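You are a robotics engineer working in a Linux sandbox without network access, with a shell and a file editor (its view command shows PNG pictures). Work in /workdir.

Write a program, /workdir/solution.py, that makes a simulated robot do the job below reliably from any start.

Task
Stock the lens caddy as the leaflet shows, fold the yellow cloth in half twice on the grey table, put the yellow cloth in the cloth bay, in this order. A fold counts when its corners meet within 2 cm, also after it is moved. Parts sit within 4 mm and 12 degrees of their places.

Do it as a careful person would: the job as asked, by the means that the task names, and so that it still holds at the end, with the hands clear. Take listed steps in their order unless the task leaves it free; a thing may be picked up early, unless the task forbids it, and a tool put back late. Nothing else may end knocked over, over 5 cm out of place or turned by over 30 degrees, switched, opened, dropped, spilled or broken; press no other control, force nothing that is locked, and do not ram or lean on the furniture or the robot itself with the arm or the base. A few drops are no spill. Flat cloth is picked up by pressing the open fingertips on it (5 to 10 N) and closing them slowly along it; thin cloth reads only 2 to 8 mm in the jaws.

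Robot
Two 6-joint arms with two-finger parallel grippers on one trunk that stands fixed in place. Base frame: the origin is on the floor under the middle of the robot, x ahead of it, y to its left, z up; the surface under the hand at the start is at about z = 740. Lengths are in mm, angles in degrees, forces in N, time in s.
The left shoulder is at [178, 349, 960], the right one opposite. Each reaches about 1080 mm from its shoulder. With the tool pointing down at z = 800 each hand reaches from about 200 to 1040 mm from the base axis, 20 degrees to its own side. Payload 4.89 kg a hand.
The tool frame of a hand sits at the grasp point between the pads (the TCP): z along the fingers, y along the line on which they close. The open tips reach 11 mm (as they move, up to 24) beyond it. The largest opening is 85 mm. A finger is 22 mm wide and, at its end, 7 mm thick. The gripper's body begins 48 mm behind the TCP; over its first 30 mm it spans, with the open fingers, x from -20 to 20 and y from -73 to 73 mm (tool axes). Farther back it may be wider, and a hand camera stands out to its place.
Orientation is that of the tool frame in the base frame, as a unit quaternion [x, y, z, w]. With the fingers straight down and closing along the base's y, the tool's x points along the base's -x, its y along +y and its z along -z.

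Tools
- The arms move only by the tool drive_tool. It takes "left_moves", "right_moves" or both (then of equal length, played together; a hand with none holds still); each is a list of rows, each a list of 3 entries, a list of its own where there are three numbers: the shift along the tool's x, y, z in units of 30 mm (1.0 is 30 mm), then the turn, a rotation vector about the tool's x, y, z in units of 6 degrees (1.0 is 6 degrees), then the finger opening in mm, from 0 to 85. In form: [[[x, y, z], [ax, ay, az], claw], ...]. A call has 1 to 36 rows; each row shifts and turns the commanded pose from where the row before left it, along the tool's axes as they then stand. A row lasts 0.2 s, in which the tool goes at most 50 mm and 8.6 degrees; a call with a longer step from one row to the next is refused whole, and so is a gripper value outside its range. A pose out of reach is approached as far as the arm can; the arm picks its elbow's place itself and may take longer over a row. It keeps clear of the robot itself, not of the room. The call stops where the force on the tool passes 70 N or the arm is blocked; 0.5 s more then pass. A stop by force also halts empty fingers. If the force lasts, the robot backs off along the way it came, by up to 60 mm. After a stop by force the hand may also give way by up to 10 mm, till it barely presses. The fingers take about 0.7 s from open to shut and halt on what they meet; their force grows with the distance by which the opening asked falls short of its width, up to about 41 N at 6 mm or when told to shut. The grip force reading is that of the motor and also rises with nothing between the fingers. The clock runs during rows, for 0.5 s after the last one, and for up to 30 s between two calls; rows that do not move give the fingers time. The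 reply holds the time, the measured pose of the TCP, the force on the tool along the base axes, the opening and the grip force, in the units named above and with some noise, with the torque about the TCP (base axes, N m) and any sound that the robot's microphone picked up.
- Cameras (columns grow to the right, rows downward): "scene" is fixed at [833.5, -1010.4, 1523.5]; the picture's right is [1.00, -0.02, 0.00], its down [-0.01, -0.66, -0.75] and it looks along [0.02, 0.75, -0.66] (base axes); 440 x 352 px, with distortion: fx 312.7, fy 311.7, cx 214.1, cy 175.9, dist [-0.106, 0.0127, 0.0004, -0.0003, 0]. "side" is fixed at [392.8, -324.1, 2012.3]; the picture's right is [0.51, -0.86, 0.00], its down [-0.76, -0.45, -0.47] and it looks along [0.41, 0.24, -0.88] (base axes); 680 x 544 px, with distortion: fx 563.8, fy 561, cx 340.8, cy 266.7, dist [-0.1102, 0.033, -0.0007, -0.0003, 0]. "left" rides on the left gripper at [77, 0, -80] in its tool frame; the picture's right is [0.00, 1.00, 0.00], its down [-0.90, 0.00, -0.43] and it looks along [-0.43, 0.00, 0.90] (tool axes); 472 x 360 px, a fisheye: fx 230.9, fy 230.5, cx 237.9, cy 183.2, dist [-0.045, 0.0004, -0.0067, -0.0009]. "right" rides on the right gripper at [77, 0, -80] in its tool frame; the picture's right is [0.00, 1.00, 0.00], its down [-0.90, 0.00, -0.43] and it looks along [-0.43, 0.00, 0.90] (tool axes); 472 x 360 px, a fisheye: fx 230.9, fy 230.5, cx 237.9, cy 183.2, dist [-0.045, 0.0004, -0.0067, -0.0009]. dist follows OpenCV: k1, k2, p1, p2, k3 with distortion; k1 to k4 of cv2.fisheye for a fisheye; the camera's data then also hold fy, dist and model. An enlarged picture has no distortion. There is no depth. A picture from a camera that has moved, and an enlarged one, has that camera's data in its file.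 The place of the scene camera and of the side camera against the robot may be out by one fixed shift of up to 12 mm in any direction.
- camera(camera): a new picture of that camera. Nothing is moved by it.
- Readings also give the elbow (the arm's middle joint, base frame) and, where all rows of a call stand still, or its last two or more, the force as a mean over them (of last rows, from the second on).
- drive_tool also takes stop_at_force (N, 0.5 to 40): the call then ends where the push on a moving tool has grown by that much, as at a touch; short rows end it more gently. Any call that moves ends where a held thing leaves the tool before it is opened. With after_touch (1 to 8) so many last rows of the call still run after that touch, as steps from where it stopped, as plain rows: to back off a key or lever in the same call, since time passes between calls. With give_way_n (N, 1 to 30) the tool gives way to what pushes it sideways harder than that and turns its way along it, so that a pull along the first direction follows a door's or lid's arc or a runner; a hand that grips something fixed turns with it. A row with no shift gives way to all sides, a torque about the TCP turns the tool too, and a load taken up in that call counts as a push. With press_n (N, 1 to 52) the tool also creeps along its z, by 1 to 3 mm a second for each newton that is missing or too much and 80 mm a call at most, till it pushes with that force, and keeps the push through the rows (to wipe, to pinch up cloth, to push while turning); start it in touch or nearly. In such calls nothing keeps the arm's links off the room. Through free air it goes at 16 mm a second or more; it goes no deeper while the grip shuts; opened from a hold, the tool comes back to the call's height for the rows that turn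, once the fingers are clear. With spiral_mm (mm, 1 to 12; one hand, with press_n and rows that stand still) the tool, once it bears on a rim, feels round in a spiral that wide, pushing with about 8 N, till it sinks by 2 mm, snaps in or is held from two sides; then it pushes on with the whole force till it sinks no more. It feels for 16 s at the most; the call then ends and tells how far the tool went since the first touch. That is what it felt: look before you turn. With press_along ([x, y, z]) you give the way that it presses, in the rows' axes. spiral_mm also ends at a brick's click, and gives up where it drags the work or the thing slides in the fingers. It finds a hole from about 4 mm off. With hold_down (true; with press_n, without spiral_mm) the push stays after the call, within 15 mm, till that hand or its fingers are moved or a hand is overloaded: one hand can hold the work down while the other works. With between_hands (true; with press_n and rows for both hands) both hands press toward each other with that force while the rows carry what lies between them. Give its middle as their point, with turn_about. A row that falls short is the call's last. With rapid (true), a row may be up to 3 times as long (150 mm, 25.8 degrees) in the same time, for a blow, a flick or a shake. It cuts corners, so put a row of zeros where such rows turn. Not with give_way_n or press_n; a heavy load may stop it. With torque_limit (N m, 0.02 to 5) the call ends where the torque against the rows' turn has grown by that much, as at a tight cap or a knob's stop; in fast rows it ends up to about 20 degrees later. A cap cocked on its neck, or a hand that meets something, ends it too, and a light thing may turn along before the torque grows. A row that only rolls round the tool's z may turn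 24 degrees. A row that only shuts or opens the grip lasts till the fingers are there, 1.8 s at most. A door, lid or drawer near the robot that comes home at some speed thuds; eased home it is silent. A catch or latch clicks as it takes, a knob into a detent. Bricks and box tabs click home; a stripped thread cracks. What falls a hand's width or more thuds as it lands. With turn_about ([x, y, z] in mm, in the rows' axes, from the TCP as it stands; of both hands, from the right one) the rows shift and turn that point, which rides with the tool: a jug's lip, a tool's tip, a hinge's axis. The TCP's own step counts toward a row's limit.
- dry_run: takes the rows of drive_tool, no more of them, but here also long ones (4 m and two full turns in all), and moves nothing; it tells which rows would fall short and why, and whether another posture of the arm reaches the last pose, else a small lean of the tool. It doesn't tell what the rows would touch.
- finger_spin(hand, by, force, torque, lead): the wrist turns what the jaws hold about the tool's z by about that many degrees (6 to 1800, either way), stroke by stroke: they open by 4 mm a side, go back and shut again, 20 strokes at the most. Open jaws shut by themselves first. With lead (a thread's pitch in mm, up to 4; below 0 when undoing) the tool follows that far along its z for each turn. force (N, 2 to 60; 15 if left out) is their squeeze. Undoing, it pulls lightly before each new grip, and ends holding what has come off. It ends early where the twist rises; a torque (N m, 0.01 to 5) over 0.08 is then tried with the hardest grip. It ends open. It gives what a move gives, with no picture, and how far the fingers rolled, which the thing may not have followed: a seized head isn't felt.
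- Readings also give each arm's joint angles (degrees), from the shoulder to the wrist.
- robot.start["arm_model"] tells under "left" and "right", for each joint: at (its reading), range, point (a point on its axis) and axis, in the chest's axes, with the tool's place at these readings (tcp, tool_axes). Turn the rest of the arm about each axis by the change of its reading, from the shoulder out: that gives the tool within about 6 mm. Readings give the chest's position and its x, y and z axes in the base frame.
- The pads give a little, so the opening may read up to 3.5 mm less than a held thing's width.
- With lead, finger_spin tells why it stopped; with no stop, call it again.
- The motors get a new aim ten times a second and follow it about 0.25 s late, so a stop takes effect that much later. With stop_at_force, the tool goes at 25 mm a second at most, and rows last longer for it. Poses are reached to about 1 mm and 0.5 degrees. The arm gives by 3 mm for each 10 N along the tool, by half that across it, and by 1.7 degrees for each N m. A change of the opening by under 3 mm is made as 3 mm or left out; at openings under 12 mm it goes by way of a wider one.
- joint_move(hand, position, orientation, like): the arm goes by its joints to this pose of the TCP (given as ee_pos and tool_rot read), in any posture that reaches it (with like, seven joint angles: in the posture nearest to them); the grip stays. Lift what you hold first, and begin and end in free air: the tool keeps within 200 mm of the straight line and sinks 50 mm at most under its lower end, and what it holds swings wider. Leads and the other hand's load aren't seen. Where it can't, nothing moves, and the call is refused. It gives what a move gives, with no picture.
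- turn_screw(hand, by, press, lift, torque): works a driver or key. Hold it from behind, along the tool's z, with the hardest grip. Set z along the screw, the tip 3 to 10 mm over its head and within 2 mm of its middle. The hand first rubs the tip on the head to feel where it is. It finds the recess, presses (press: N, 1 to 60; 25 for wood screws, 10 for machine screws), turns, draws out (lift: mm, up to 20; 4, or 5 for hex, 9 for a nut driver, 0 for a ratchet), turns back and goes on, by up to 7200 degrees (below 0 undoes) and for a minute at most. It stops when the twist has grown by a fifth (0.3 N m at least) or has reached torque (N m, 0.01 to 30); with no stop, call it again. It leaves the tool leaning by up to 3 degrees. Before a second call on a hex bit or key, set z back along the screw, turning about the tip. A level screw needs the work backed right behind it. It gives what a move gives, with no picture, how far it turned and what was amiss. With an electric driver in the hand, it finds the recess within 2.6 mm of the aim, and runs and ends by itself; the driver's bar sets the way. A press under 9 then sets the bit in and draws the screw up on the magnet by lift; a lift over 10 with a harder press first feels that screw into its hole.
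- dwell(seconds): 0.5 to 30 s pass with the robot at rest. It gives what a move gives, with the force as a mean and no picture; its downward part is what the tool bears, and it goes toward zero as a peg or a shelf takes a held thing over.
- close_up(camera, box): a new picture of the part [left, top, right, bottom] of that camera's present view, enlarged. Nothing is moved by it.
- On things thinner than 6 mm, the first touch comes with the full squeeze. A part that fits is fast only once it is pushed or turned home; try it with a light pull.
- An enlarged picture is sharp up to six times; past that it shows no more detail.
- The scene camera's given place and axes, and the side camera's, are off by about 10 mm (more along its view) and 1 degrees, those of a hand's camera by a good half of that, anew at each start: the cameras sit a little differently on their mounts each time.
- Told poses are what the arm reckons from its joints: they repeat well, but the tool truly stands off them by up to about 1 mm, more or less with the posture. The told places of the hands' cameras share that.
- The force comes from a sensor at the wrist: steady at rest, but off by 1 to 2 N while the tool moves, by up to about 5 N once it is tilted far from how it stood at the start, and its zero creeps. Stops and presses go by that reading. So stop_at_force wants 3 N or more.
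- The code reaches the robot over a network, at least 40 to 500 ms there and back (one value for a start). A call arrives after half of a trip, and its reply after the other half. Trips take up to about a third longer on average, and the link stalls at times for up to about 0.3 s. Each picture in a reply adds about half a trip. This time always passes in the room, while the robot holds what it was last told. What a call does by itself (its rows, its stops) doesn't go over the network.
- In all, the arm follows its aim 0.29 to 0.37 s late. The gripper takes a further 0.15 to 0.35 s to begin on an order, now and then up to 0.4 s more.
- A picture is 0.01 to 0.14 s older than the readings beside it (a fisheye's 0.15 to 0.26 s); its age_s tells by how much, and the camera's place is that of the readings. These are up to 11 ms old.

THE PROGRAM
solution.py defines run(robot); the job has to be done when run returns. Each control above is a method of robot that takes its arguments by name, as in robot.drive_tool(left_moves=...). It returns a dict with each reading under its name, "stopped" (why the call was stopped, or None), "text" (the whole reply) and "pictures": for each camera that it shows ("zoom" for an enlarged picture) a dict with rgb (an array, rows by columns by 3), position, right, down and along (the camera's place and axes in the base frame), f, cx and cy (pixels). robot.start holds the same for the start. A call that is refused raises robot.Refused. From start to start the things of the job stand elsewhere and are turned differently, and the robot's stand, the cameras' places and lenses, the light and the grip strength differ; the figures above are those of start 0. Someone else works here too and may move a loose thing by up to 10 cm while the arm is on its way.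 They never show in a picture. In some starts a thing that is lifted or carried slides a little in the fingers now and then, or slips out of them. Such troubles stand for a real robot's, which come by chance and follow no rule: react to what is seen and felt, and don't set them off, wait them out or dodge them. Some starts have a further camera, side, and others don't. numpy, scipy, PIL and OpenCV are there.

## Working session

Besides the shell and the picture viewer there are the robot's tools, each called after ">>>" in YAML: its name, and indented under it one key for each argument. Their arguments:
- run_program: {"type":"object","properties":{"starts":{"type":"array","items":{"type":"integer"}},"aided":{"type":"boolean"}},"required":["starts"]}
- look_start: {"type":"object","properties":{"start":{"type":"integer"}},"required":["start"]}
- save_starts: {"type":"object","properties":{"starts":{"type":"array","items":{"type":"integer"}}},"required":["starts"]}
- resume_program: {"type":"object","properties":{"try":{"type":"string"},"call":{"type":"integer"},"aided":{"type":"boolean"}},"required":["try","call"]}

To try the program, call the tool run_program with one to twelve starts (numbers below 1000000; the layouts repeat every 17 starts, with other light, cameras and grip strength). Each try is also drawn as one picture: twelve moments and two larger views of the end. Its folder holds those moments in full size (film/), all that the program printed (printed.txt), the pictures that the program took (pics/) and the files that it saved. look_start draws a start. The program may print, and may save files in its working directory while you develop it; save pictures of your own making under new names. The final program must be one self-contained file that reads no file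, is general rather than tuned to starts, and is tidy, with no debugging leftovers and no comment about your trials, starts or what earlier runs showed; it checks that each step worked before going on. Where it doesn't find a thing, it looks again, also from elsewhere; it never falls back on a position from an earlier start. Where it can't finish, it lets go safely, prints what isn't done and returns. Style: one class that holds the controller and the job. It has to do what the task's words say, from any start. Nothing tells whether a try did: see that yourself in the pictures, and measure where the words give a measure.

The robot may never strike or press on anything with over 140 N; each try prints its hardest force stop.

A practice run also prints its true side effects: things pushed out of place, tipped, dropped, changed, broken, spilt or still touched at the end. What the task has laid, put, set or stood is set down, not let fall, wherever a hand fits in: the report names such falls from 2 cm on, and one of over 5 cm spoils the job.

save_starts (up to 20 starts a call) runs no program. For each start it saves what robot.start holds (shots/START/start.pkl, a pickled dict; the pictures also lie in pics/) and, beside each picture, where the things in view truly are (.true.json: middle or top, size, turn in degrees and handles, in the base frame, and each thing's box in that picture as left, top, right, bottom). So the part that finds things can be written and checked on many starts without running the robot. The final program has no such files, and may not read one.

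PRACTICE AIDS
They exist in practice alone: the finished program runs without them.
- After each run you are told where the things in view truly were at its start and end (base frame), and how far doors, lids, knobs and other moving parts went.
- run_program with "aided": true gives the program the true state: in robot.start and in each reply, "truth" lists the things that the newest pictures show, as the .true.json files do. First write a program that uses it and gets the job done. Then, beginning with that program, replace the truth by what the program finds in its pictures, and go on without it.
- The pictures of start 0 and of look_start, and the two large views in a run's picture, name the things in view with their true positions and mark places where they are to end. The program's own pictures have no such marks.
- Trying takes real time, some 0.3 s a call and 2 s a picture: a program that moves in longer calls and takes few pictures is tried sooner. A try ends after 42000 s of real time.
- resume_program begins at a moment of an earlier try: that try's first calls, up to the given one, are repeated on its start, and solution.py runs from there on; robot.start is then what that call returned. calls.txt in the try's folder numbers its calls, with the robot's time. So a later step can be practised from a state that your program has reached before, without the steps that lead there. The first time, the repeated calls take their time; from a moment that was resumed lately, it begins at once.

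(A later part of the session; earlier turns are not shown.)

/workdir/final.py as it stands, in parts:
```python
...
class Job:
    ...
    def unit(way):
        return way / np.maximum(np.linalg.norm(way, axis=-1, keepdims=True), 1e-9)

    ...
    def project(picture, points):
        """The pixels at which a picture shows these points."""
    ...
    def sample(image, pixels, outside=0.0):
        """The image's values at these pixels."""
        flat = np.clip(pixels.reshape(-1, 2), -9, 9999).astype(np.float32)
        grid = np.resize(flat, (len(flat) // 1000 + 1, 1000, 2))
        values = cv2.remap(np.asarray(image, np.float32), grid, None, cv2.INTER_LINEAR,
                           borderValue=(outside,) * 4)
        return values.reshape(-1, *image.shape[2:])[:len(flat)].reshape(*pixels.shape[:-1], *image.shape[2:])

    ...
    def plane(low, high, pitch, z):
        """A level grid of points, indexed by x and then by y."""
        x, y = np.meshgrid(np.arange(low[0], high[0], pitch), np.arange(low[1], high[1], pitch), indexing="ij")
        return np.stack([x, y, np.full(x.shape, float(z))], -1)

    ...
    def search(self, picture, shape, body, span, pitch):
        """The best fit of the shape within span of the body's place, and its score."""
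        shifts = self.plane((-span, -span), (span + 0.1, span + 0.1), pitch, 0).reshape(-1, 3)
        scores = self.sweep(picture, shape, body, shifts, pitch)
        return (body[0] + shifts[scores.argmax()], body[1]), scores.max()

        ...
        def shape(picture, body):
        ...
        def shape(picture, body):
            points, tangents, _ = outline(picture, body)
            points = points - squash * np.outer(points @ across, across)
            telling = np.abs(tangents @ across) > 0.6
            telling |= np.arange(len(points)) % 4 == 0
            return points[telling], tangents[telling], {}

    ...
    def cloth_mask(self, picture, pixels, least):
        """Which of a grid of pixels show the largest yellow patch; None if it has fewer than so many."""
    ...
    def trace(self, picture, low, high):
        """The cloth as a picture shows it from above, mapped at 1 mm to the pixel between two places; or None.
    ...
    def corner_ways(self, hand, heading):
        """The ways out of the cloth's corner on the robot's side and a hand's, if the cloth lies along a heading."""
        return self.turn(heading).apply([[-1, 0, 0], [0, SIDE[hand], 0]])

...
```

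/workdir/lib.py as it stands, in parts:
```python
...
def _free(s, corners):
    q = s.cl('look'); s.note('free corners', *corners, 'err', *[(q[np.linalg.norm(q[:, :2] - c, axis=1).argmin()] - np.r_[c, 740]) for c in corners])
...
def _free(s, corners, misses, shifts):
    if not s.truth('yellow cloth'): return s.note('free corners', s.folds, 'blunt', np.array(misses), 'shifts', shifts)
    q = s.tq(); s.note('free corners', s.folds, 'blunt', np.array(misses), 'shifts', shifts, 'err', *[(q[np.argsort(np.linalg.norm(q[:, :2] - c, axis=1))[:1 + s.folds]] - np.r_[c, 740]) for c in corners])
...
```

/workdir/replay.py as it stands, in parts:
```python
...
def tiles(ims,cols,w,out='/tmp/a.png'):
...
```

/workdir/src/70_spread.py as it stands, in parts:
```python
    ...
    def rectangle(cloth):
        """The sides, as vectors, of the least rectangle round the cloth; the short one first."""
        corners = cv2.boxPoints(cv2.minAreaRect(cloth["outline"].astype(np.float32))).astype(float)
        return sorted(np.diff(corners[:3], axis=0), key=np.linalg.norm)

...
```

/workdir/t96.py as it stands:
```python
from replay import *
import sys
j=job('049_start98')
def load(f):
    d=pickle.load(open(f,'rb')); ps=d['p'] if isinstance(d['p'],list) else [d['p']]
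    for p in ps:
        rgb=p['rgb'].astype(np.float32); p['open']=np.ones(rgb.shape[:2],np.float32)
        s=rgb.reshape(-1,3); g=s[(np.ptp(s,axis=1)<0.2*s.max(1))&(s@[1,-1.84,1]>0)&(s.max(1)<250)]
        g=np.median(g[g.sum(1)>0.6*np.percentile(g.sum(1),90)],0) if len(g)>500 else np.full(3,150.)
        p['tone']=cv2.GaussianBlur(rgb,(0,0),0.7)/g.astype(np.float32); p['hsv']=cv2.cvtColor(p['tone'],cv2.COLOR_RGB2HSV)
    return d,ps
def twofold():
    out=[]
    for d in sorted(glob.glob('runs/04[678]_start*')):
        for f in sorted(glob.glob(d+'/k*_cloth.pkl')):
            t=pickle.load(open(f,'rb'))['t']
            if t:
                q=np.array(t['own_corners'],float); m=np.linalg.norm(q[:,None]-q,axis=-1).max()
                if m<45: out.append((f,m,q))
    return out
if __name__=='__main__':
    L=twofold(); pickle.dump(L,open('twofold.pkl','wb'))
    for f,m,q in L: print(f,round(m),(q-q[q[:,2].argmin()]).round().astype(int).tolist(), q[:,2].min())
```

View /tmp/a.png

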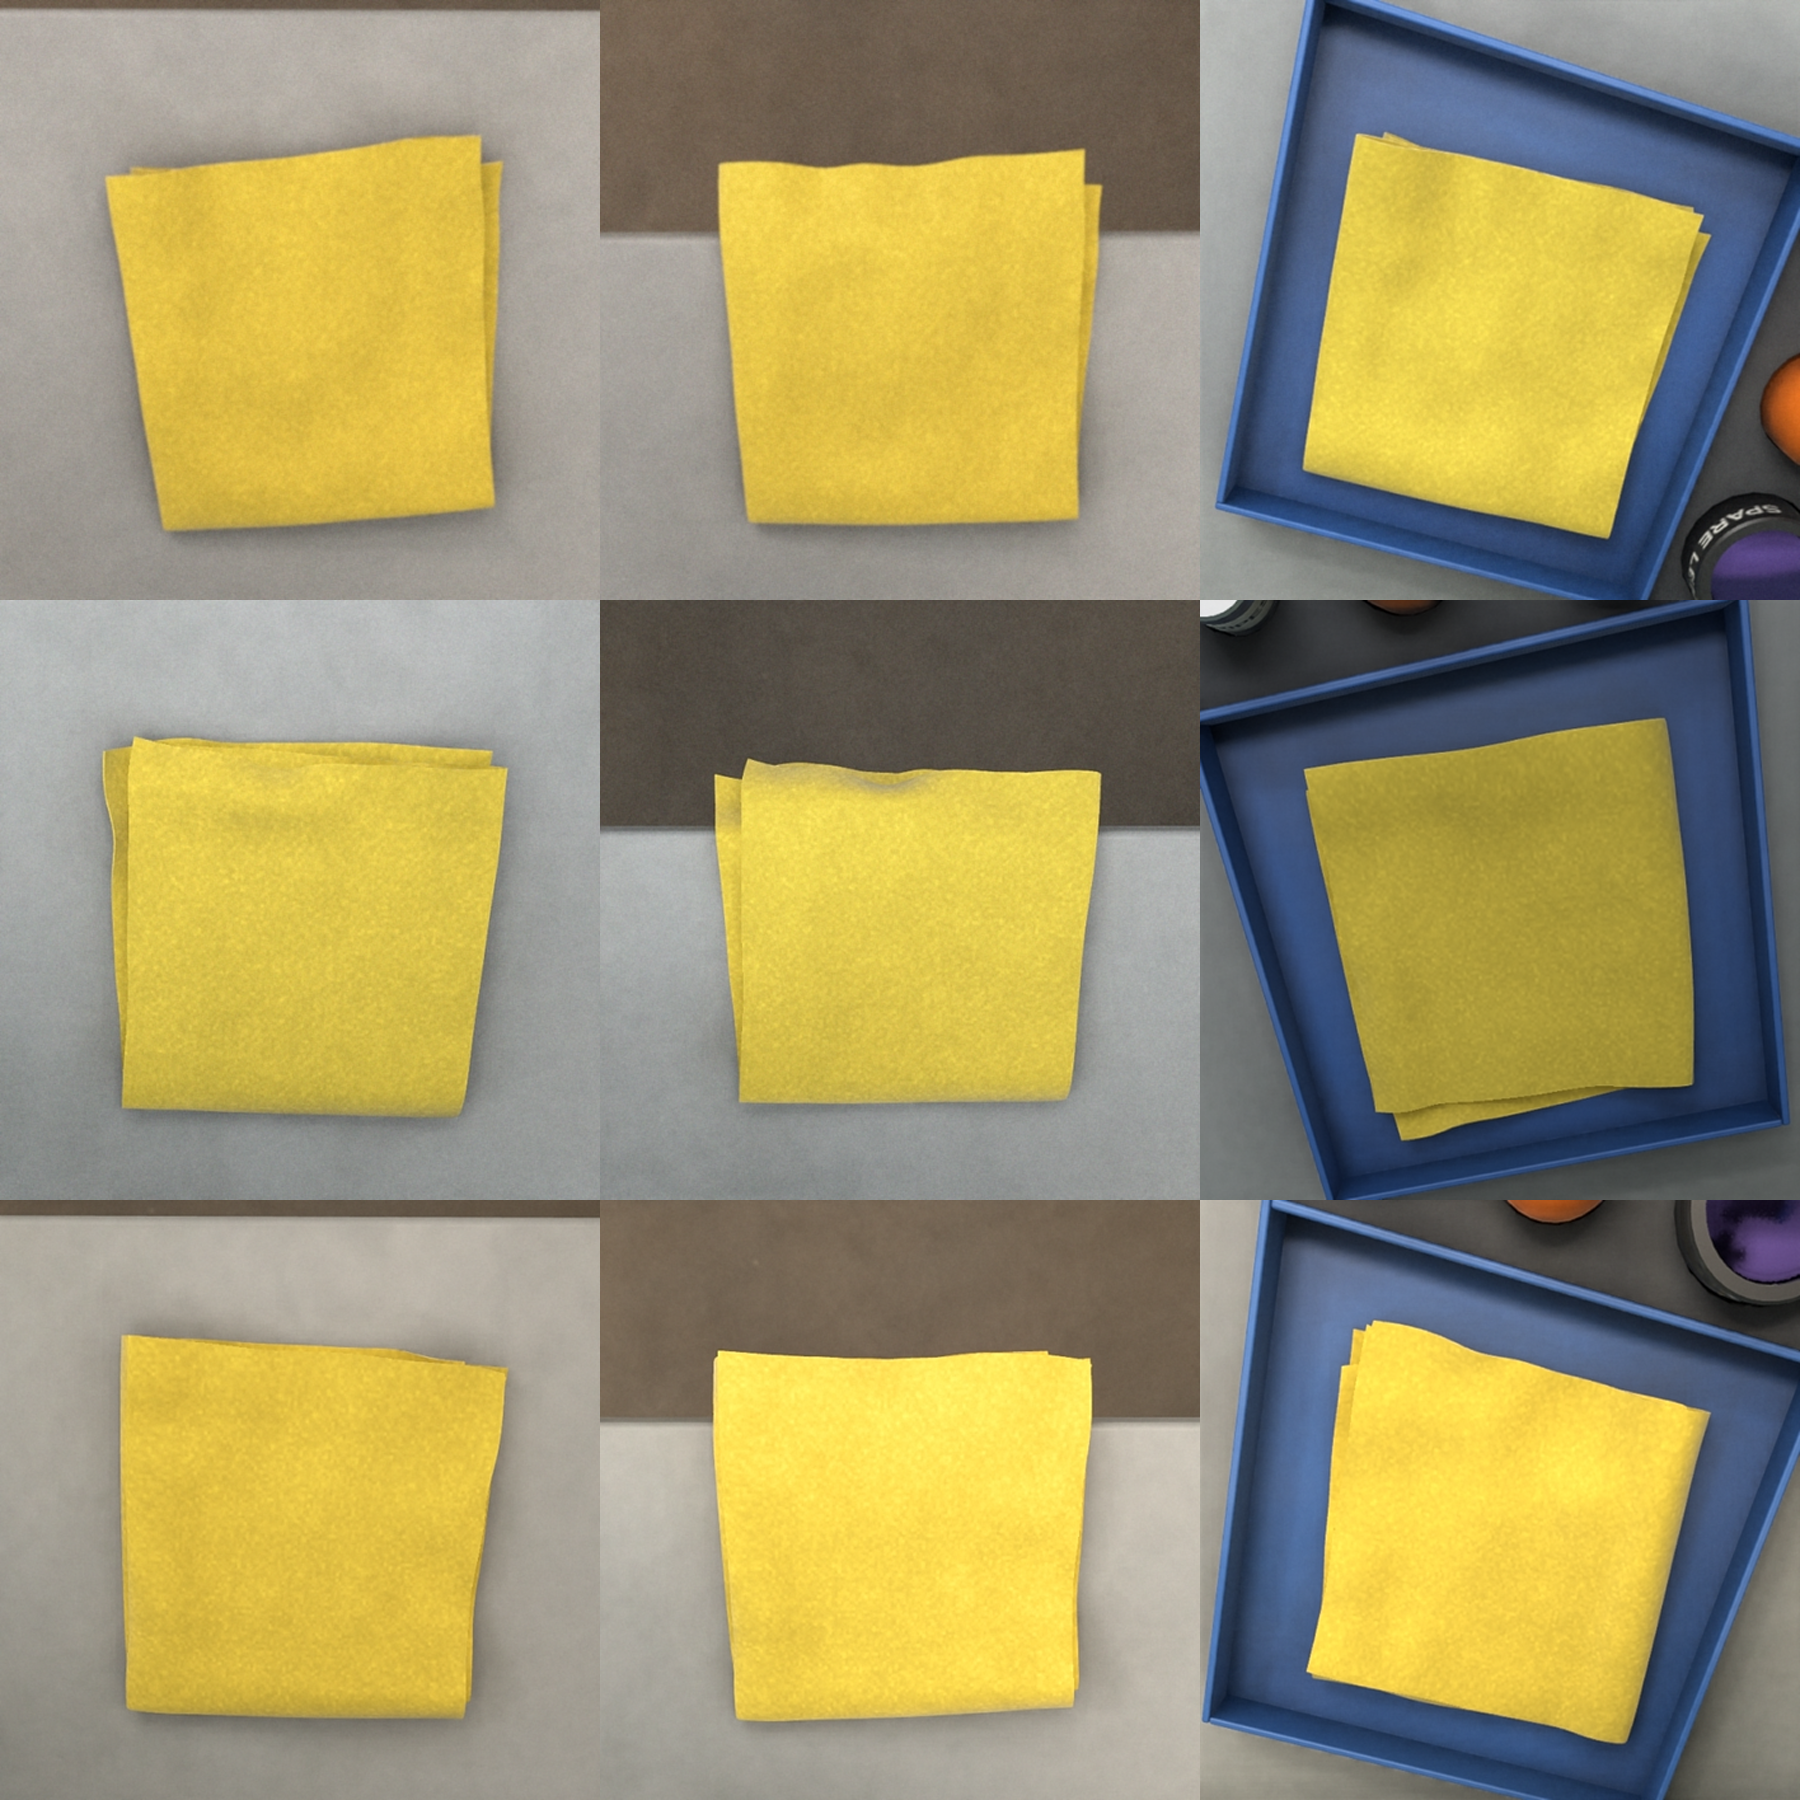

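```bash
cd /workdir && cat > t99.py <<'E'
from t96 import *
# the fold-2 looks at the open free corner
out=[]
for d in sorted(glob.glob('runs/04[678]_start*')):
    for f in sorted(glob.glob(d+'/k*_free.pkl')):
        D=pickle.load(open(f,'rb')); t=D['t']
        if not t: continue
        q=np.array(t['own_corners'],float); g=np.r_[D['guess'][:2],742]
        dist=np.linalg.norm(q[:,:2]-g[:2],axis=1)
        low=(dist<45)&(q[:,2]<765); 
        two=np.linalg.norm(q[:,None]-q,axis=-1); 
        folded=(np.sort(two,1)[:,1]<40).all()
        if folded and low.sum()>=2 and q[:,2].max()>770: out.append((f,'free',q[low],q[:,2].max()))
        elif folded and low.sum()==2 and q[:,2].max()<770 and two.max()>200: out.append((f,'tab',q[low],q[:,2].max()))
pickle.dump(out,open('looks.pkl','wb'))
print(len(out),[(f[5:21],k,z) for f,k,q,z in out[:12]])
E
python3 t99.py; cat > t100.py <<'E'
from t96 import *
import sys
L=pickle.load(open('looks.pkl','rb'))
kind,lo,hi=sys.argv[1],float(sys.argv[2]),float(sys.argv[3])
sel=[x for x in L if x[1]==kind and lo<x[3]<hi]
ims=[]
for f,k,q,z in sel[:30]:
    d,ps=load(f); p=ps[0]; c=q.mean(0)
    g=j.plane(c[:2]-35,c[:2]+35,0.25,742)
    im=j.sample(p['rgb'],j.project(p,g)).clip(0,255).astype(np.uint8)
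    im=np.ascontiguousarray(im)
    for k,x in enumerate(q[np.argsort(q[:,2])]):
        e=p['eye']; y=e+(x-e)*(742-e[2])/(x[2]-e[2]); u=(y[:2]-g[0,0,:2])*4
        cv2.circle(im,(int(u[1]),int(u[0])),4,[(255,0,0),(0,0,255),(0,160,0),(0,0,255)][k],1)
    cv2.putText(im,f[5:21]+' %d'%q[:,2].max(),(3,14),0,0.5,(0,0,0)); ims.append(im)
print(len(sel),ps[0]['rgb'].shape,p['eye']-c)
tiles(ims,6,300)
E
python3 t100.py free 830 900
```

```text
97 [('046_start60/k117', 'free', np.float64(876.0)), ('046_start60/k121', 'free', np.float64(810.0)), ('046_start62/k164', 'free', np.float64(873.0)), ('046_start62/k168', 'free', np.float64(806.0)), ('046_start63/k122', 'free', np.float64(873.0)), ('046_start63/k126', 'free', np.float64(808.0)), ('046_start64/k125', 'free', np.float64(877.0)), ('046_start64/k129', 'free', np.float64(810.0)), ('046_start65/k154', 'free', np.float64(876.0)), ('046_start65/k158', 'free', np.float64(810.0)), ('046_start66/k121', 'free', np.float64(878.0)), ('046_start70/k120', 'free', np.float64(876.0))]
27 (472, 472, 3) [127.98029829  46.74593493 212.40594486]
```

View /tmp/a.png

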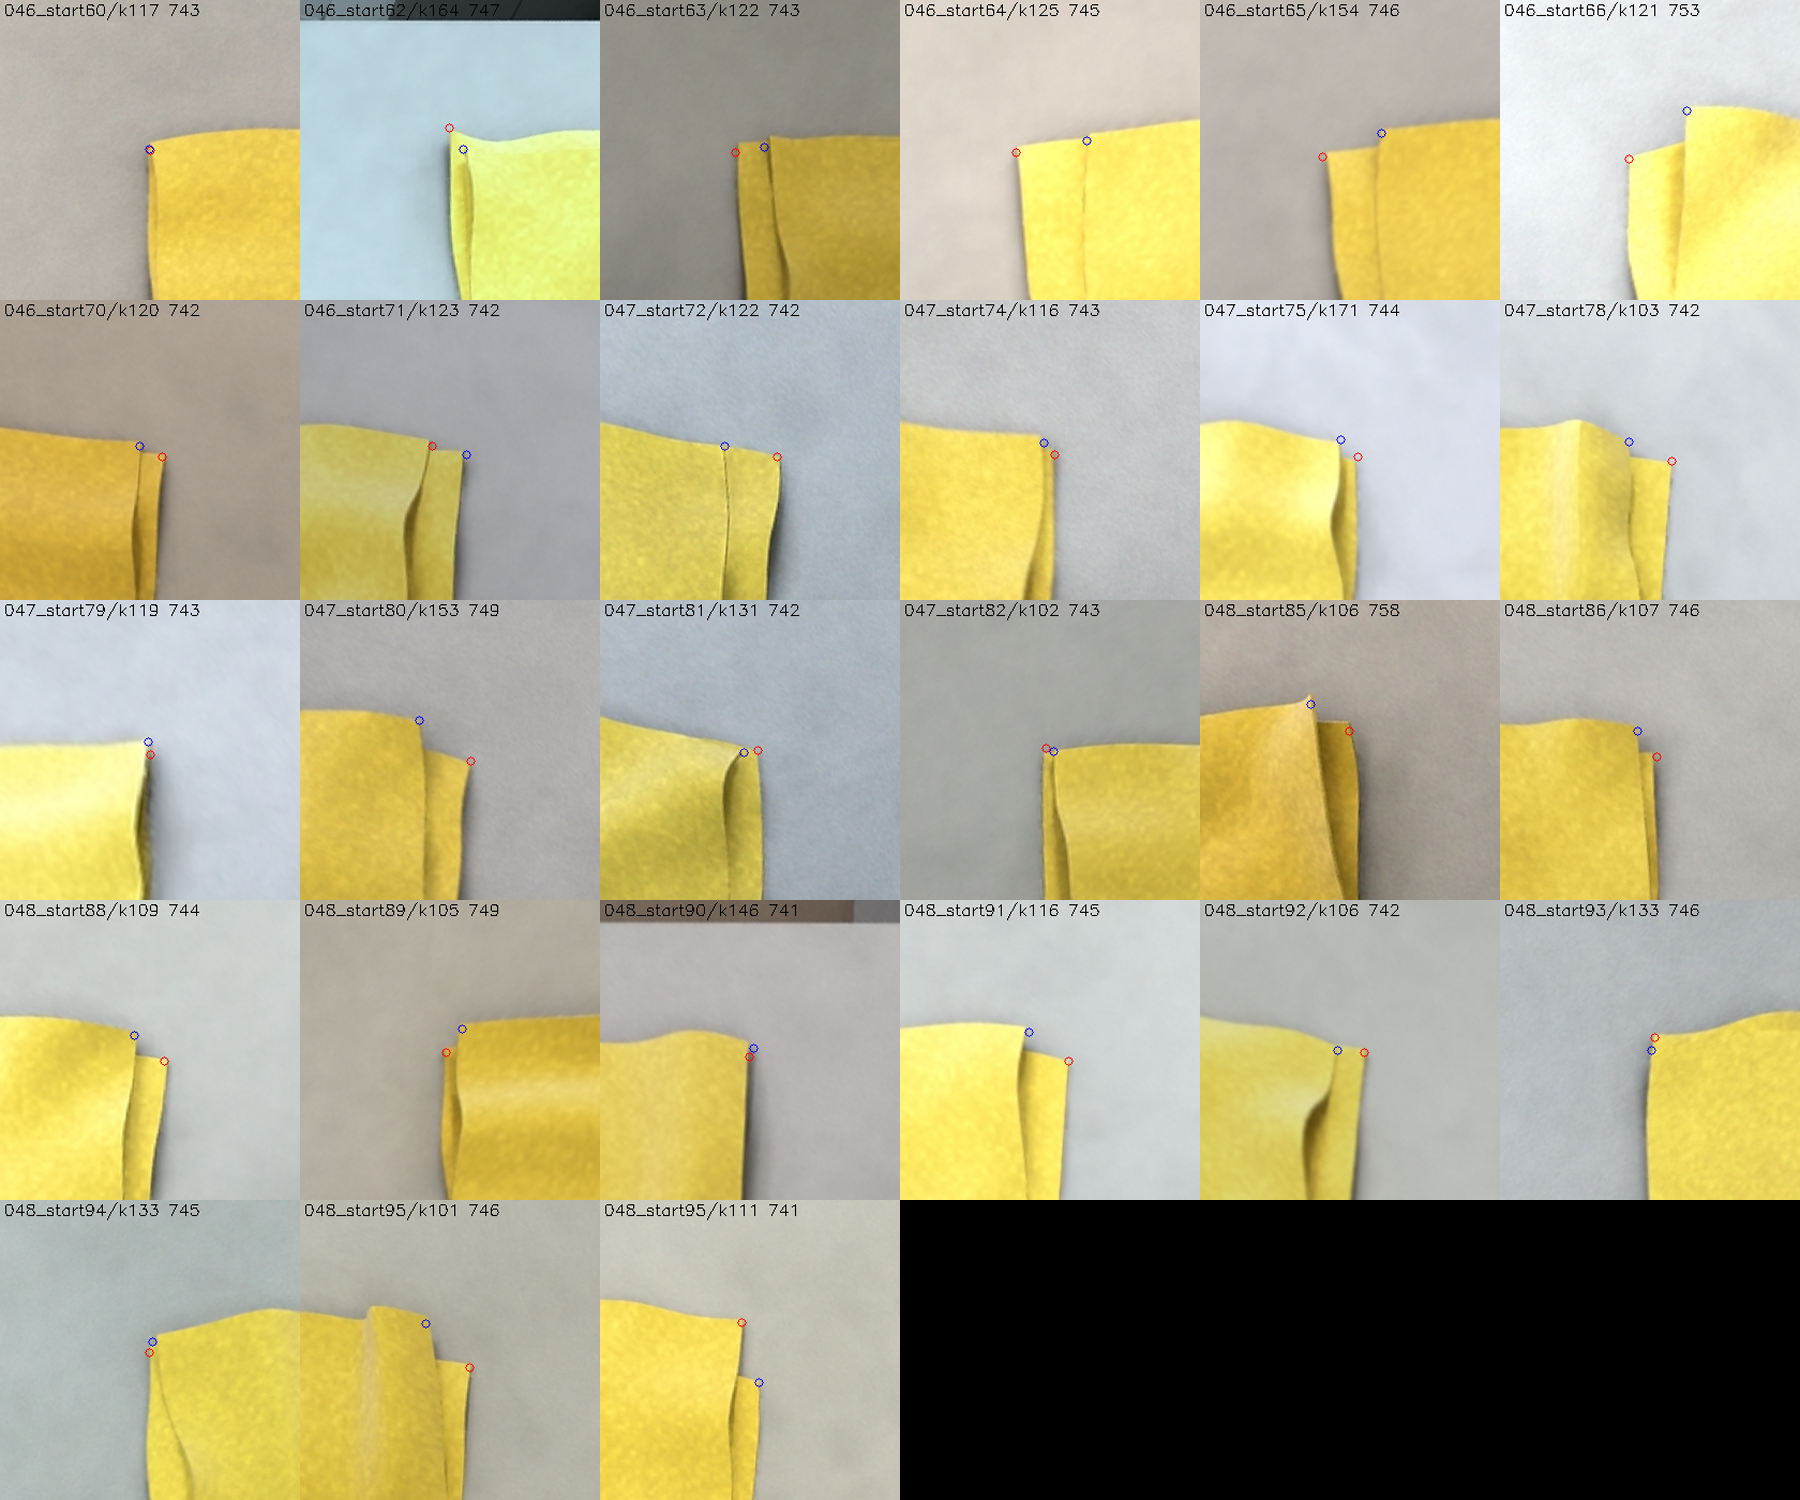

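```bash
cd /workdir && cat > t101.py <<'E'
import sys,re,glob,json,numpy as np
rows=[]
for d in sorted(glob.glob('runs/04[678]_start*')):
    try: L=open(d+'/log.txt').read().splitlines()
    except: continue
    ev=[]; folds=0
    for l in L:
        m=re.search(r'PAIRS folds (\d)',l)
        if m: folds=int(m.group(1))
        m=re.search(r'STEP (\w+)',l)
        if m: ev.append(('STEP',m.group(1),folds))
        m=re.search(r'CL (\w+) (\[\[.*?\]\])',l)
        if m: ev.append((m.group(1),np.array(json.loads(m.group(2)),float),folds))
    steps=[i for i,e in enumerate(ev) if e[0]=='STEP']+[len(ev)]
    blocks=[(ev[a][1],ev[a][2],ev[a+1:b]) for a,b in zip(steps,steps[1:])]
    for i,(name,f,b) in enumerate(blocks):
        tags=[e[0] for e in b]
        if name=='fold' and f==1 and 'look' in tags:
            k=i-1
            while not (blocks[k][0]=='fold' and blocks[k][1]==0): k-=1
            b1=dict((e[0],e[1]) for e in blocks[k][2]); z=b1['hang'][:,2]; top=np.argsort(-z)[:2]; bot=np.argsort(-z)[2:]
            s=b1['STATE']; bot=[bot[np.linalg.norm(s[bot]-s[t],axis=1).argmin()] for t in top]
            b2=dict((e[0],e[1]) for e in b); h=int(b2['hang'][top[1],2]>b2['hang'][top[0],2]); fr=1-h
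            # inward direction after fold 1 is +x; track handedness
            v=s[bot[h]]-s[bot[fr]]; sg=np.sign(np.cross(np.r_[v[:2],0],[1,0,0])[2])
            def off(q,flat=True):
                v=(q[bot[h]]-q[bot[fr]])*[1,1,0] if flat else np.array([-1.,0,0]); v/=np.linalg.norm(v); u=sg*np.cross([0,0,1],v)
                return [(q[top[p]]-q[bot[p]])@u for p in (fr,h)]+[(q[top[p]]-q[bot[p]])@v for p in (fr,h)]
            looks=[e[1] for e in b if e[0]=='look']
            before=[e[1] for e in blocks[i-1][2] if e[0]=='STATE'][-1]
            r=[off(b1['placed']),off(s),off(before),off(b2['hang'],0),off(looks[0],0),off(looks[-1],0),off(b2.get('drawn',looks[-1]),0)]
            rows.append(r); print(d[5:],i-k-1,' | '.join('%3.0f %3.0f (%3.0f %3.0f)'%tuple(x) for x in r))
R=np.array(rows); print('placed1, after1, offered, hang, look1, look3, drawn:  recess free, held (along free, held)')
print(R.mean(0).round(1)); print(R.std(0).round(1))
E
python3 t101.py
```

```text
046_start60 1  10   8 (  2  -6) |   0   1 (  0  -3) |   1  -0 (  0   1) |  -1   1 (-26  -1) |   1   1 (  1   0) |   1   2 (  1   1) |   1   2 (  0  -2)
046_start62 1   5   4 (  1  -7) |  -4  -3 ( -3  -7) |  -2  -4 ( -4  -7) |  -7  -4 (-25  -1) |  -2  -5 (  7  -2) |  -2  -5 (  7  -3) |  -2  -3 (  6 -10)
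046_start63 1   9   7 ( -3   4) |   2   1 ( -4   3) |   1   3 ( -4   6) |  -8   1 ( -1   0) |  -6   1 (  0   1) |  -6   0 (  0   3) |  -5   0 ( -1   0)
046_start64 1  -1   7 (  5  -3) | -13   2 (  4  -0) | -13   2 (  4   2) | -14   2 ( -7   0) | -15   3 (  0   0) | -15   2 (  0   3) | -16   2 ( -2   0)
046_start65 1   1   8 (  2  -5) | -10   1 ( -0  -3) | -10   2 ( -0  -3) | -12   3 (-15   0) | -12   2 ( -2   0) | -12   3 ( -2   0) | -11   3 ( -2  -1)
046_start66 1   6   8 (  2   1) |  -1   2 ( -1   3) |   0   4 ( -1   5) | -15   4 (-25   0) |  -9   4 ( -3   0) |  -9   4 ( -3   0) | -10   3 ( -4 -10)
046_start70 1   6   7 (  2  -0) |   0   0 (  0   2) |   0  -1 (  0   7) |  -6   0 (-11  -1) |  -5   0 ( -2   0) |  -5   0 ( -2   3) |  -5   1 ( -3   1)
046_start71 1   6   4 (  1  -1) |  -1  -1 ( -1   2) |   1  -1 ( -2   3) |  -9   1 (  6   0) |  -8   1 ( -2   1) |  -8   1 ( -3   5) |  -8   1 ( -4   2)
047_start72 1   6   9 (  3  -2) |  -5   2 (  4  -3) |  -6   1 (  3   0) | -22   4 ( -8   0) | -12   3 ( -2   0) | -13   4 ( -2   4) | -12   2 ( -2   3)
047_start74 1   8   8 (  5  -2) |   1   1 ( -0  -1) |   2   1 ( -1  -1) |   0   2 (-13  -1) |  -2   2 ( -2   0) |  -2   2 ( -3   2) |  -2   0 ( -3  -1)
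047_start75 1  16   7 (  1   1) |   7   1 ( -2   1) |   7   1 ( -1   3) |   0   1 ( -7   0) |  -3   1 ( -2   0) |  -2   0 ( -3   4) |  -2   0 ( -3   1)
047_start78 1  11   7 (  0   1) |   3  -3 ( -1   5) |   3  -3 ( -2   5) |  -5  -1 (-12   0) | -10  -1 ( -4   1) | -10  -2 ( -7   4) |  -8  -2 ( -7   5)
047_start79 1   8   9 (  2   0) |   5 -10 (  1  -2) |   5 -11 (  1  -1) |   4 -12 ( -8   0) |   0 -13 ( -2   1) |   1 -13 ( -2   1) |   1 -10 ( -3  -3)
047_start80 1   4   8 ( -0   1) |  -4   2 (  0   2) |  -4   2 (  1   6) |  -9   3 (-10   0) |  -9   3 ( -4   0) |  -9   3 ( -4   4) | -10   1 ( -6   2)
047_start81 1   8  10 (  9  -2) |   0   6 (  1   1) |   0   6 (  0   6) |   1   7 (-19   0) |  -3   7 (  1   0) |  -3   7 (  2   3) |  -4   5 (  0   0)
047_start82 1  11  13 (  1  -1) |   3   9 ( -3   1) |   3   9 ( -4   2) |  -2  10 ( -9   0) |  -1  10 (  2  -1) |  -2  10 (  2   1) |  -1   9 (  1  -2)
048_start85 1  12   7 ( 22  -8) |   7  -1 ( 17  -4) |   8  -1 ( 18  -1) |   3  -3 (-10  -1) |  -5  -2 (  0  -1) |  -5  -3 (  2  -1) |  -3  -4 (  1  -5)
048_start86 1   9   6 (  5  -1) |   3  -6 (  3   4) |   3  -6 (  3   8) |  -4  -8 (-20   0) |  -3  -8 ( -3   0) |  -2  -8 ( -4   3) |  -3  -7 ( -4   1)
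048_start88 1   8  11 (  1  -2) |  -3   6 (  2  -0) |  -3   3 (  3   7) |  -4   6 (-11   0) |  -6   7 ( -4   0) |  -6   6 ( -4   2) |  -7   4 ( -4   1)
048_start89 1  11   7 (  1  -3) |   4   1 ( -0   2) |   4   2 (  0   4) |   6   2 (-22   0) |  -1   1 (  0  -1) |  -1   2 (  0   2) |  -1   0 ( -1  -1)
048_start90 1   7   9 ( 10  -5) |   1  -4 (  6  -4) |   2  -4 (  6  -1) |   4  -4 ( -2  -1) |   1  -4 ( -2  -1) |   1  -3 ( -2   0) |   1  -3 ( -2   0)
048_start91 1   8  10 (  0  -6) |  -1   1 ( -0  -1) |  -1   2 (  1  -1) |  -7   2 ( -9  -1) |  -8   2 ( -4   0) |  -9   2 ( -5   1) |  -8   2 ( -6  -1)
048_start92 1   9  13 (  5   1) |  -5   9 (  0   5) |  -4  10 ( -0   7) | -10  11 ( -6   0) |  -6  10 (  0   0) |  -7  10 ( -1   5) |  -6   7 ( -1   5)
048_start93 1  10   4 (  5  -9) |  -0  -0 ( -1  -8) |   1   0 ( -1  -7) |   6   0 (-17  -1) |   2   0 (  6  -1) |   1   1 (  6  -3) |   1   2 (  6  -8)
048_start94 1   7   8 (  1 -10) |   3  -2 (  0  -2) |   3  -2 (  0  -0) |  -3   0 ( -3   0) |   0   1 (  0   0) |  -1   0 ( -1   2) |   0  -1 ( -1   0)
048_start95 1  12  12 (  3   2) |   7  -0 (  1   3) |   7  -0 (  1   5) |  -5  -1 ( -6   0) |  -9  -1 ( -7   1) |  -9  -1 ( -7   1) | -10   1 ( -8 -12)
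048_start95 3  12  12 ( -2  -3) |  -0   7 ( -3  -1) |  -1  10 (-12 -10) |  -8   9 ( 10  -1) |  -4   9 ( 14  -3) |  -5  10 ( 14  -9) |  -5   7 ( 15  -8)
placed1, after1, offered, hang, look1, look3, drawn:  recess free, held (along free, held)
[[  8.2   8.3   3.1  -2.3]
 [ -0.    0.8   0.8  -0.3]
 [  0.3   0.9   0.3   1.6]
 [ -4.7   1.3 -10.6  -0.3]
 [ -5.    1.3  -0.5  -0.2]
 [ -5.1   1.3  -0.8   1.4]
 [ -5.    0.8  -1.4  -1.6]]
[[3.4 2.5 4.6 3.5]
 [4.6 4.1 3.9 3.3]
 [4.7 4.5 4.7 4.6]
 [6.6 4.9 8.7 0.5]
 [4.4 5.  4.  0.9]
 [4.5 5.1 4.3 2.9]
 [4.5 4.  4.5 4.4]]
```

```bash
cd /workdir && cat > t102.py <<'E'
from t96 import *
import sys
P=0.5
def layers(self,picture,corner,ways,show=False,L=12,thr=0.012):
    grid=corner-self.plane((-20,-20),(44,44),P,0)[...,:2]@ways
    pixels=self.project(picture,grid)
    shade=np.log(self.sample(picture['tone'],pixels)+0.1)
    lines=[]
    for img in (shade,shade.transpose(1,0,2)):
        # hems that run along axis 0, seen across axis 1
        resp=np.concatenate([ndimage.gaussian_filter1d(img,1.2,axis=1,order=1)*1.2,ndimage.gaussian_filter1d(img,1.2,axis=1,order=2)*1.44*1.3],-1).astype(np.float32)
        best=0
        for slant in np.arange(-0.36,0.37,0.06):
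            runs=[sum(ndimage.shift(resp,(-k,-k*slant,0),order=1) for k in ks)/len(ks) for ks in (range(2,L,2),range(L,2*L-2,2))]
            s=np.sum(runs[0]*runs[1],-1); s=np.minimum(np.sqrt(np.maximum(s,0)),1.5*np.minimum(*[np.linalg.norm(r,axis=-1) for r in runs]))
            best=np.maximum(best,s)
        lines.append(best)
    score=np.minimum(lines[0],lines[1].T)
    return grid,shade,lines[0],lines[1].T,score
if __name__=='__main__':
    L=pickle.load(open('twofold.pkl','rb'))
    sel=[x for x in L if 739.5<x[2][:,2].min()<743]
    ims=[]
    for f,m,q in sel[int(sys.argv[1]):][:12]:
        d,ps=load(f); p=ps[0]; c=j.trace(p,d['low'],d['high'])
        a,b=(j.unit(np.r_[w,0]) for w in j.rectangle(c)); ways=np.array([w*np.sign(w@(q.mean(0)-c['middle'])) for w in (a,b)])
        o=np.c_[c['outline'],np.full(len(c['outline']),744)]; corner=o[(o@ways.sum(0)).argmax()]
        g,sh,l0,l1,s=layers(j,p,corner,ways)
        im=j.sample(p['rgb'],j.project(p,g)).clip(0,255).astype(np.uint8)
        ims+=[im,np.dstack([l0,l1,l1*0]).clip(0,0.03)/0.03*255,s.clip(0,0.03)/0.03*255]
    tiles(ims,9,200)
E
python3 t102.py 12
```

```text
(no output)
```

View /tmp/a.png

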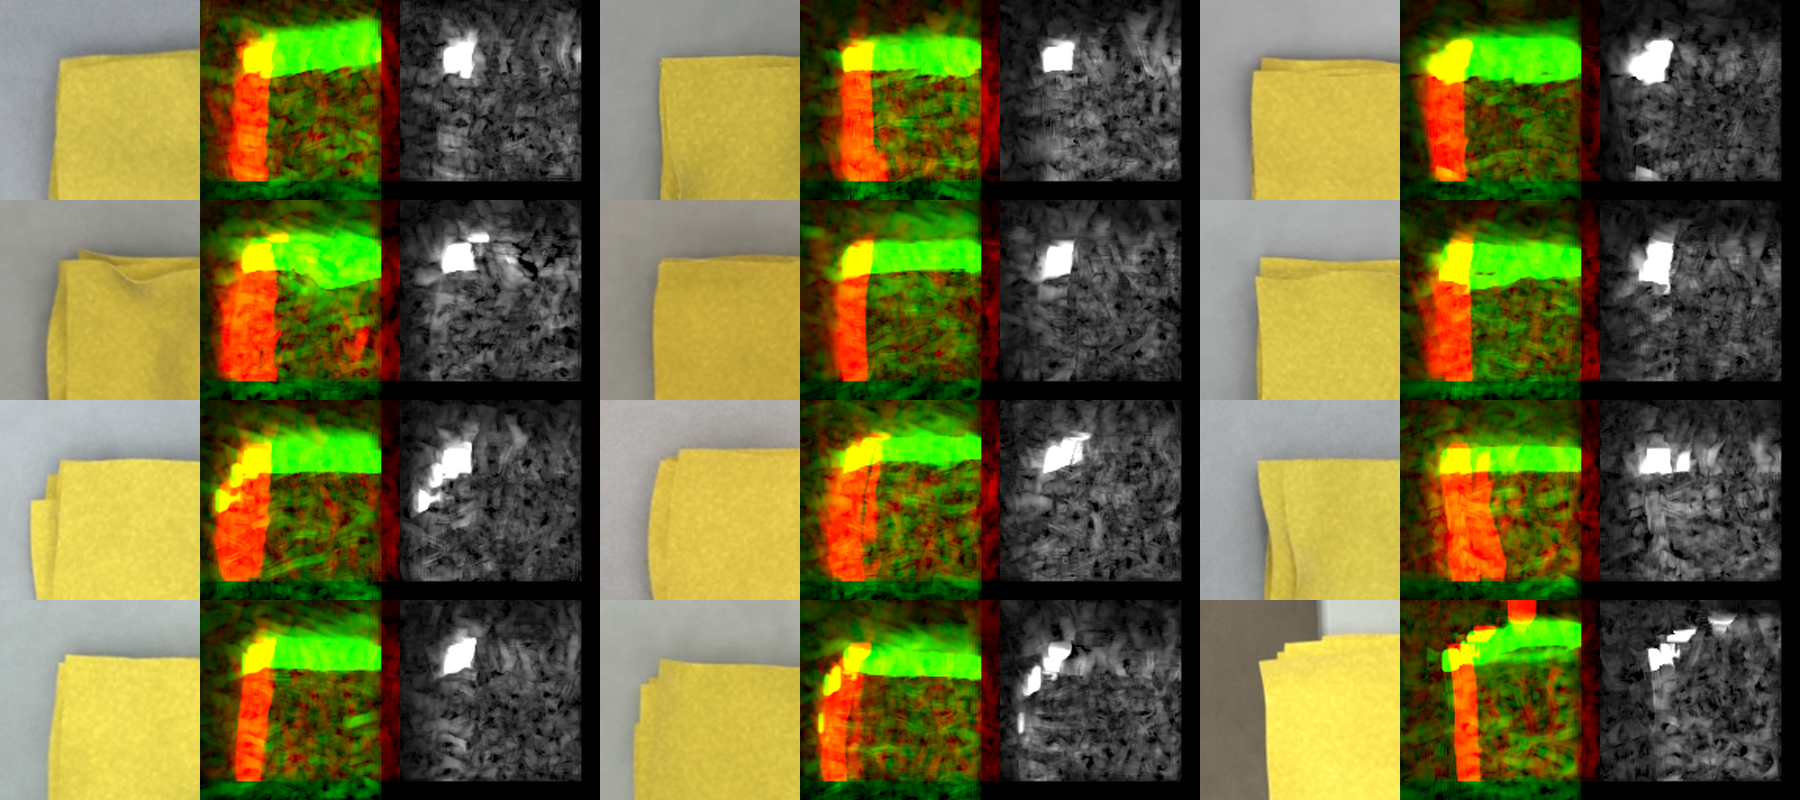

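```bash
cd /workdir && cat > t103.py <<'E'
from t96 import *
import sys
def hem_ends(self,picture,corner,ways,STEP=0.55,LINE=5.0,dbg=None):
    ends=[corner]
    for outward in (ways,ways[::-1]):
        grid=corner-self.plane((-25,-20),(45,45),0.25,0)[...,:2]@outward
        pixels=self.project(picture,grid)
        mask=self.cloth_mask(picture,pixels,3000)
        if mask is None: continue
        columns=np.arange(mask.shape[1]); front=np.where(mask.any(0),mask.argmax(0),len(mask)-1)
        f=ndimage.gaussian_filter1d(front/4.0,1.5)
        at=lambda k: f[np.clip(columns+k,0,len(f)-1)]
        step=(at(-4)-at(4))-np.maximum(at(-12)-at(-4),at(4)-at(12)).clip(0)
        shade=np.log(self.sample(picture['tone'],pixels)[...,:2].mean(-1)+0.1)
        inner=ndimage.binary_erosion(mask,iterations=7)
        resp=np.dstack([ndimage.gaussian_filter(shade,2.2,order=(0,o)) for o in (1,2)])
        resp/=1.48*np.median(np.abs(resp[inner]),0); resp*=inner[...,None]
        start=ndimage.maximum_filter1d(front,17)
        depth=np.arange(8,56,2.0); lines=[]
        for slant in np.arange(-0.4,0.41,0.04):
            s=self.sample(resp,np.stack([columns[:,None]+slant*depth,start[:,None]+depth],-1)).clip(-4,4)
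            lines.append(np.linalg.norm(s.mean(1),axis=-1))
        line=np.max(lines,0)
        near=(columns>80)&(columns<80+4*28)&(f<40)
        for kind,score,thr in (('s',step,STEP),('l',line,LINE)):
            for c in np.flatnonzero(near&(score==ndimage.maximum_filter1d(score,9))&(score>thr)):
                ends.append(grid[front[c+6],c])
                if dbg is not None: dbg.append((kind,score[c],ends[-1]))
    return np.array(ends)
def cases(kind):
    if kind=='two':
        for f,m,q in pickle.load(open('twofold.pkl','rb')):
            if q[:,2].min()>760: continue
            d,ps=load(f); p=ps[0]
            z=745 if q[:,2].min()>743.5 and q[:,2].min()<760 and 'bay' else 741
            j.caddy=(np.array([5000,0,740.]),j.caddy[1]); c=j.trace(p,d['low'],d['high'])
            if c is None: continue
            a,b=(j.unit(np.r_[w,0]) for w in j.rectangle(c)); ways=np.array([w*np.sign(w@(q.mean(0)-c['middle'])) for w in (a,b)])
            o=np.c_[c['outline'],np.full(len(c['outline']),742)]; corner=o[(o@ways.sum(0)).argmax()]
            yield f,ps,corner,ways,q
    else:
        for f,k,q,z in pickle.load(open('looks.pkl','rb')):
            lo,hi=dict(look1=(830,900),look2=(790,830),look3=(770,790),tab=(0,770))[kind]
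            if not lo<z<hi: continue
            d,ps=load(f); p=ps[0]; ways=j.corner_ways(p['hand'],0)
            grid=np.r_[d['guess'][:2],742]+j.plane((-60,-80),(60,50),1.0,0)[...,:2]@ways
            mask=j.cloth_mask(p,j.project(p,grid),300); reach=grid[mask]@ways.sum(0); corner=grid[mask][reach>=reach.max()-2].mean(0)
            yield f,ps,corner,ways,q
if __name__=='__main__':
    ims=[]
    for f,ps,corner,ways,q in list(cases(sys.argv[1]))[int(sys.argv[2]):][:35]:
        p=ps[0]; dbg=[]; e=hem_ends(j,p,corner,ways,0.35,1.6,dbg)
        g=corner-j.plane((-20,-20),(36,36),0.2,0)[...,:2]@ways
        im=np.ascontiguousarray(j.sample(p['rgb'],j.project(p,g)).clip(0,255).astype(np.uint8))
        def px(x):
            y=p['eye']+(x-p['eye'])*(742-p['eye'][2])/(x[2]-p['eye'][2]); u=((corner-y)@ways.T+20)*5; return int(u[1]),int(u[0])
        for x in q: cv2.circle(im,px(x),4,(0,150,0),1)
        for n,(k,s,x) in enumerate(dbg):
            col=(255,0,0) if k=='s' else (0,0,255); cv2.circle(im,px(x),2,col,-1); u=px(x); cv2.putText(im,'%.1f'%s,(u[0]-30,u[1]-8-10*(k=='l')),0,0.4,col)
        cv2.putText(im,f[5:21].replace('_start',' ')+' %d'%np.linalg.norm(q[:,None]-q,axis=-1).max(),(3,14),0,0.5,(0,0,0)); ims.append(im)
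    tiles(ims,7,280)
E
python3 t103.py look1 0
```

```text
(no output)
```

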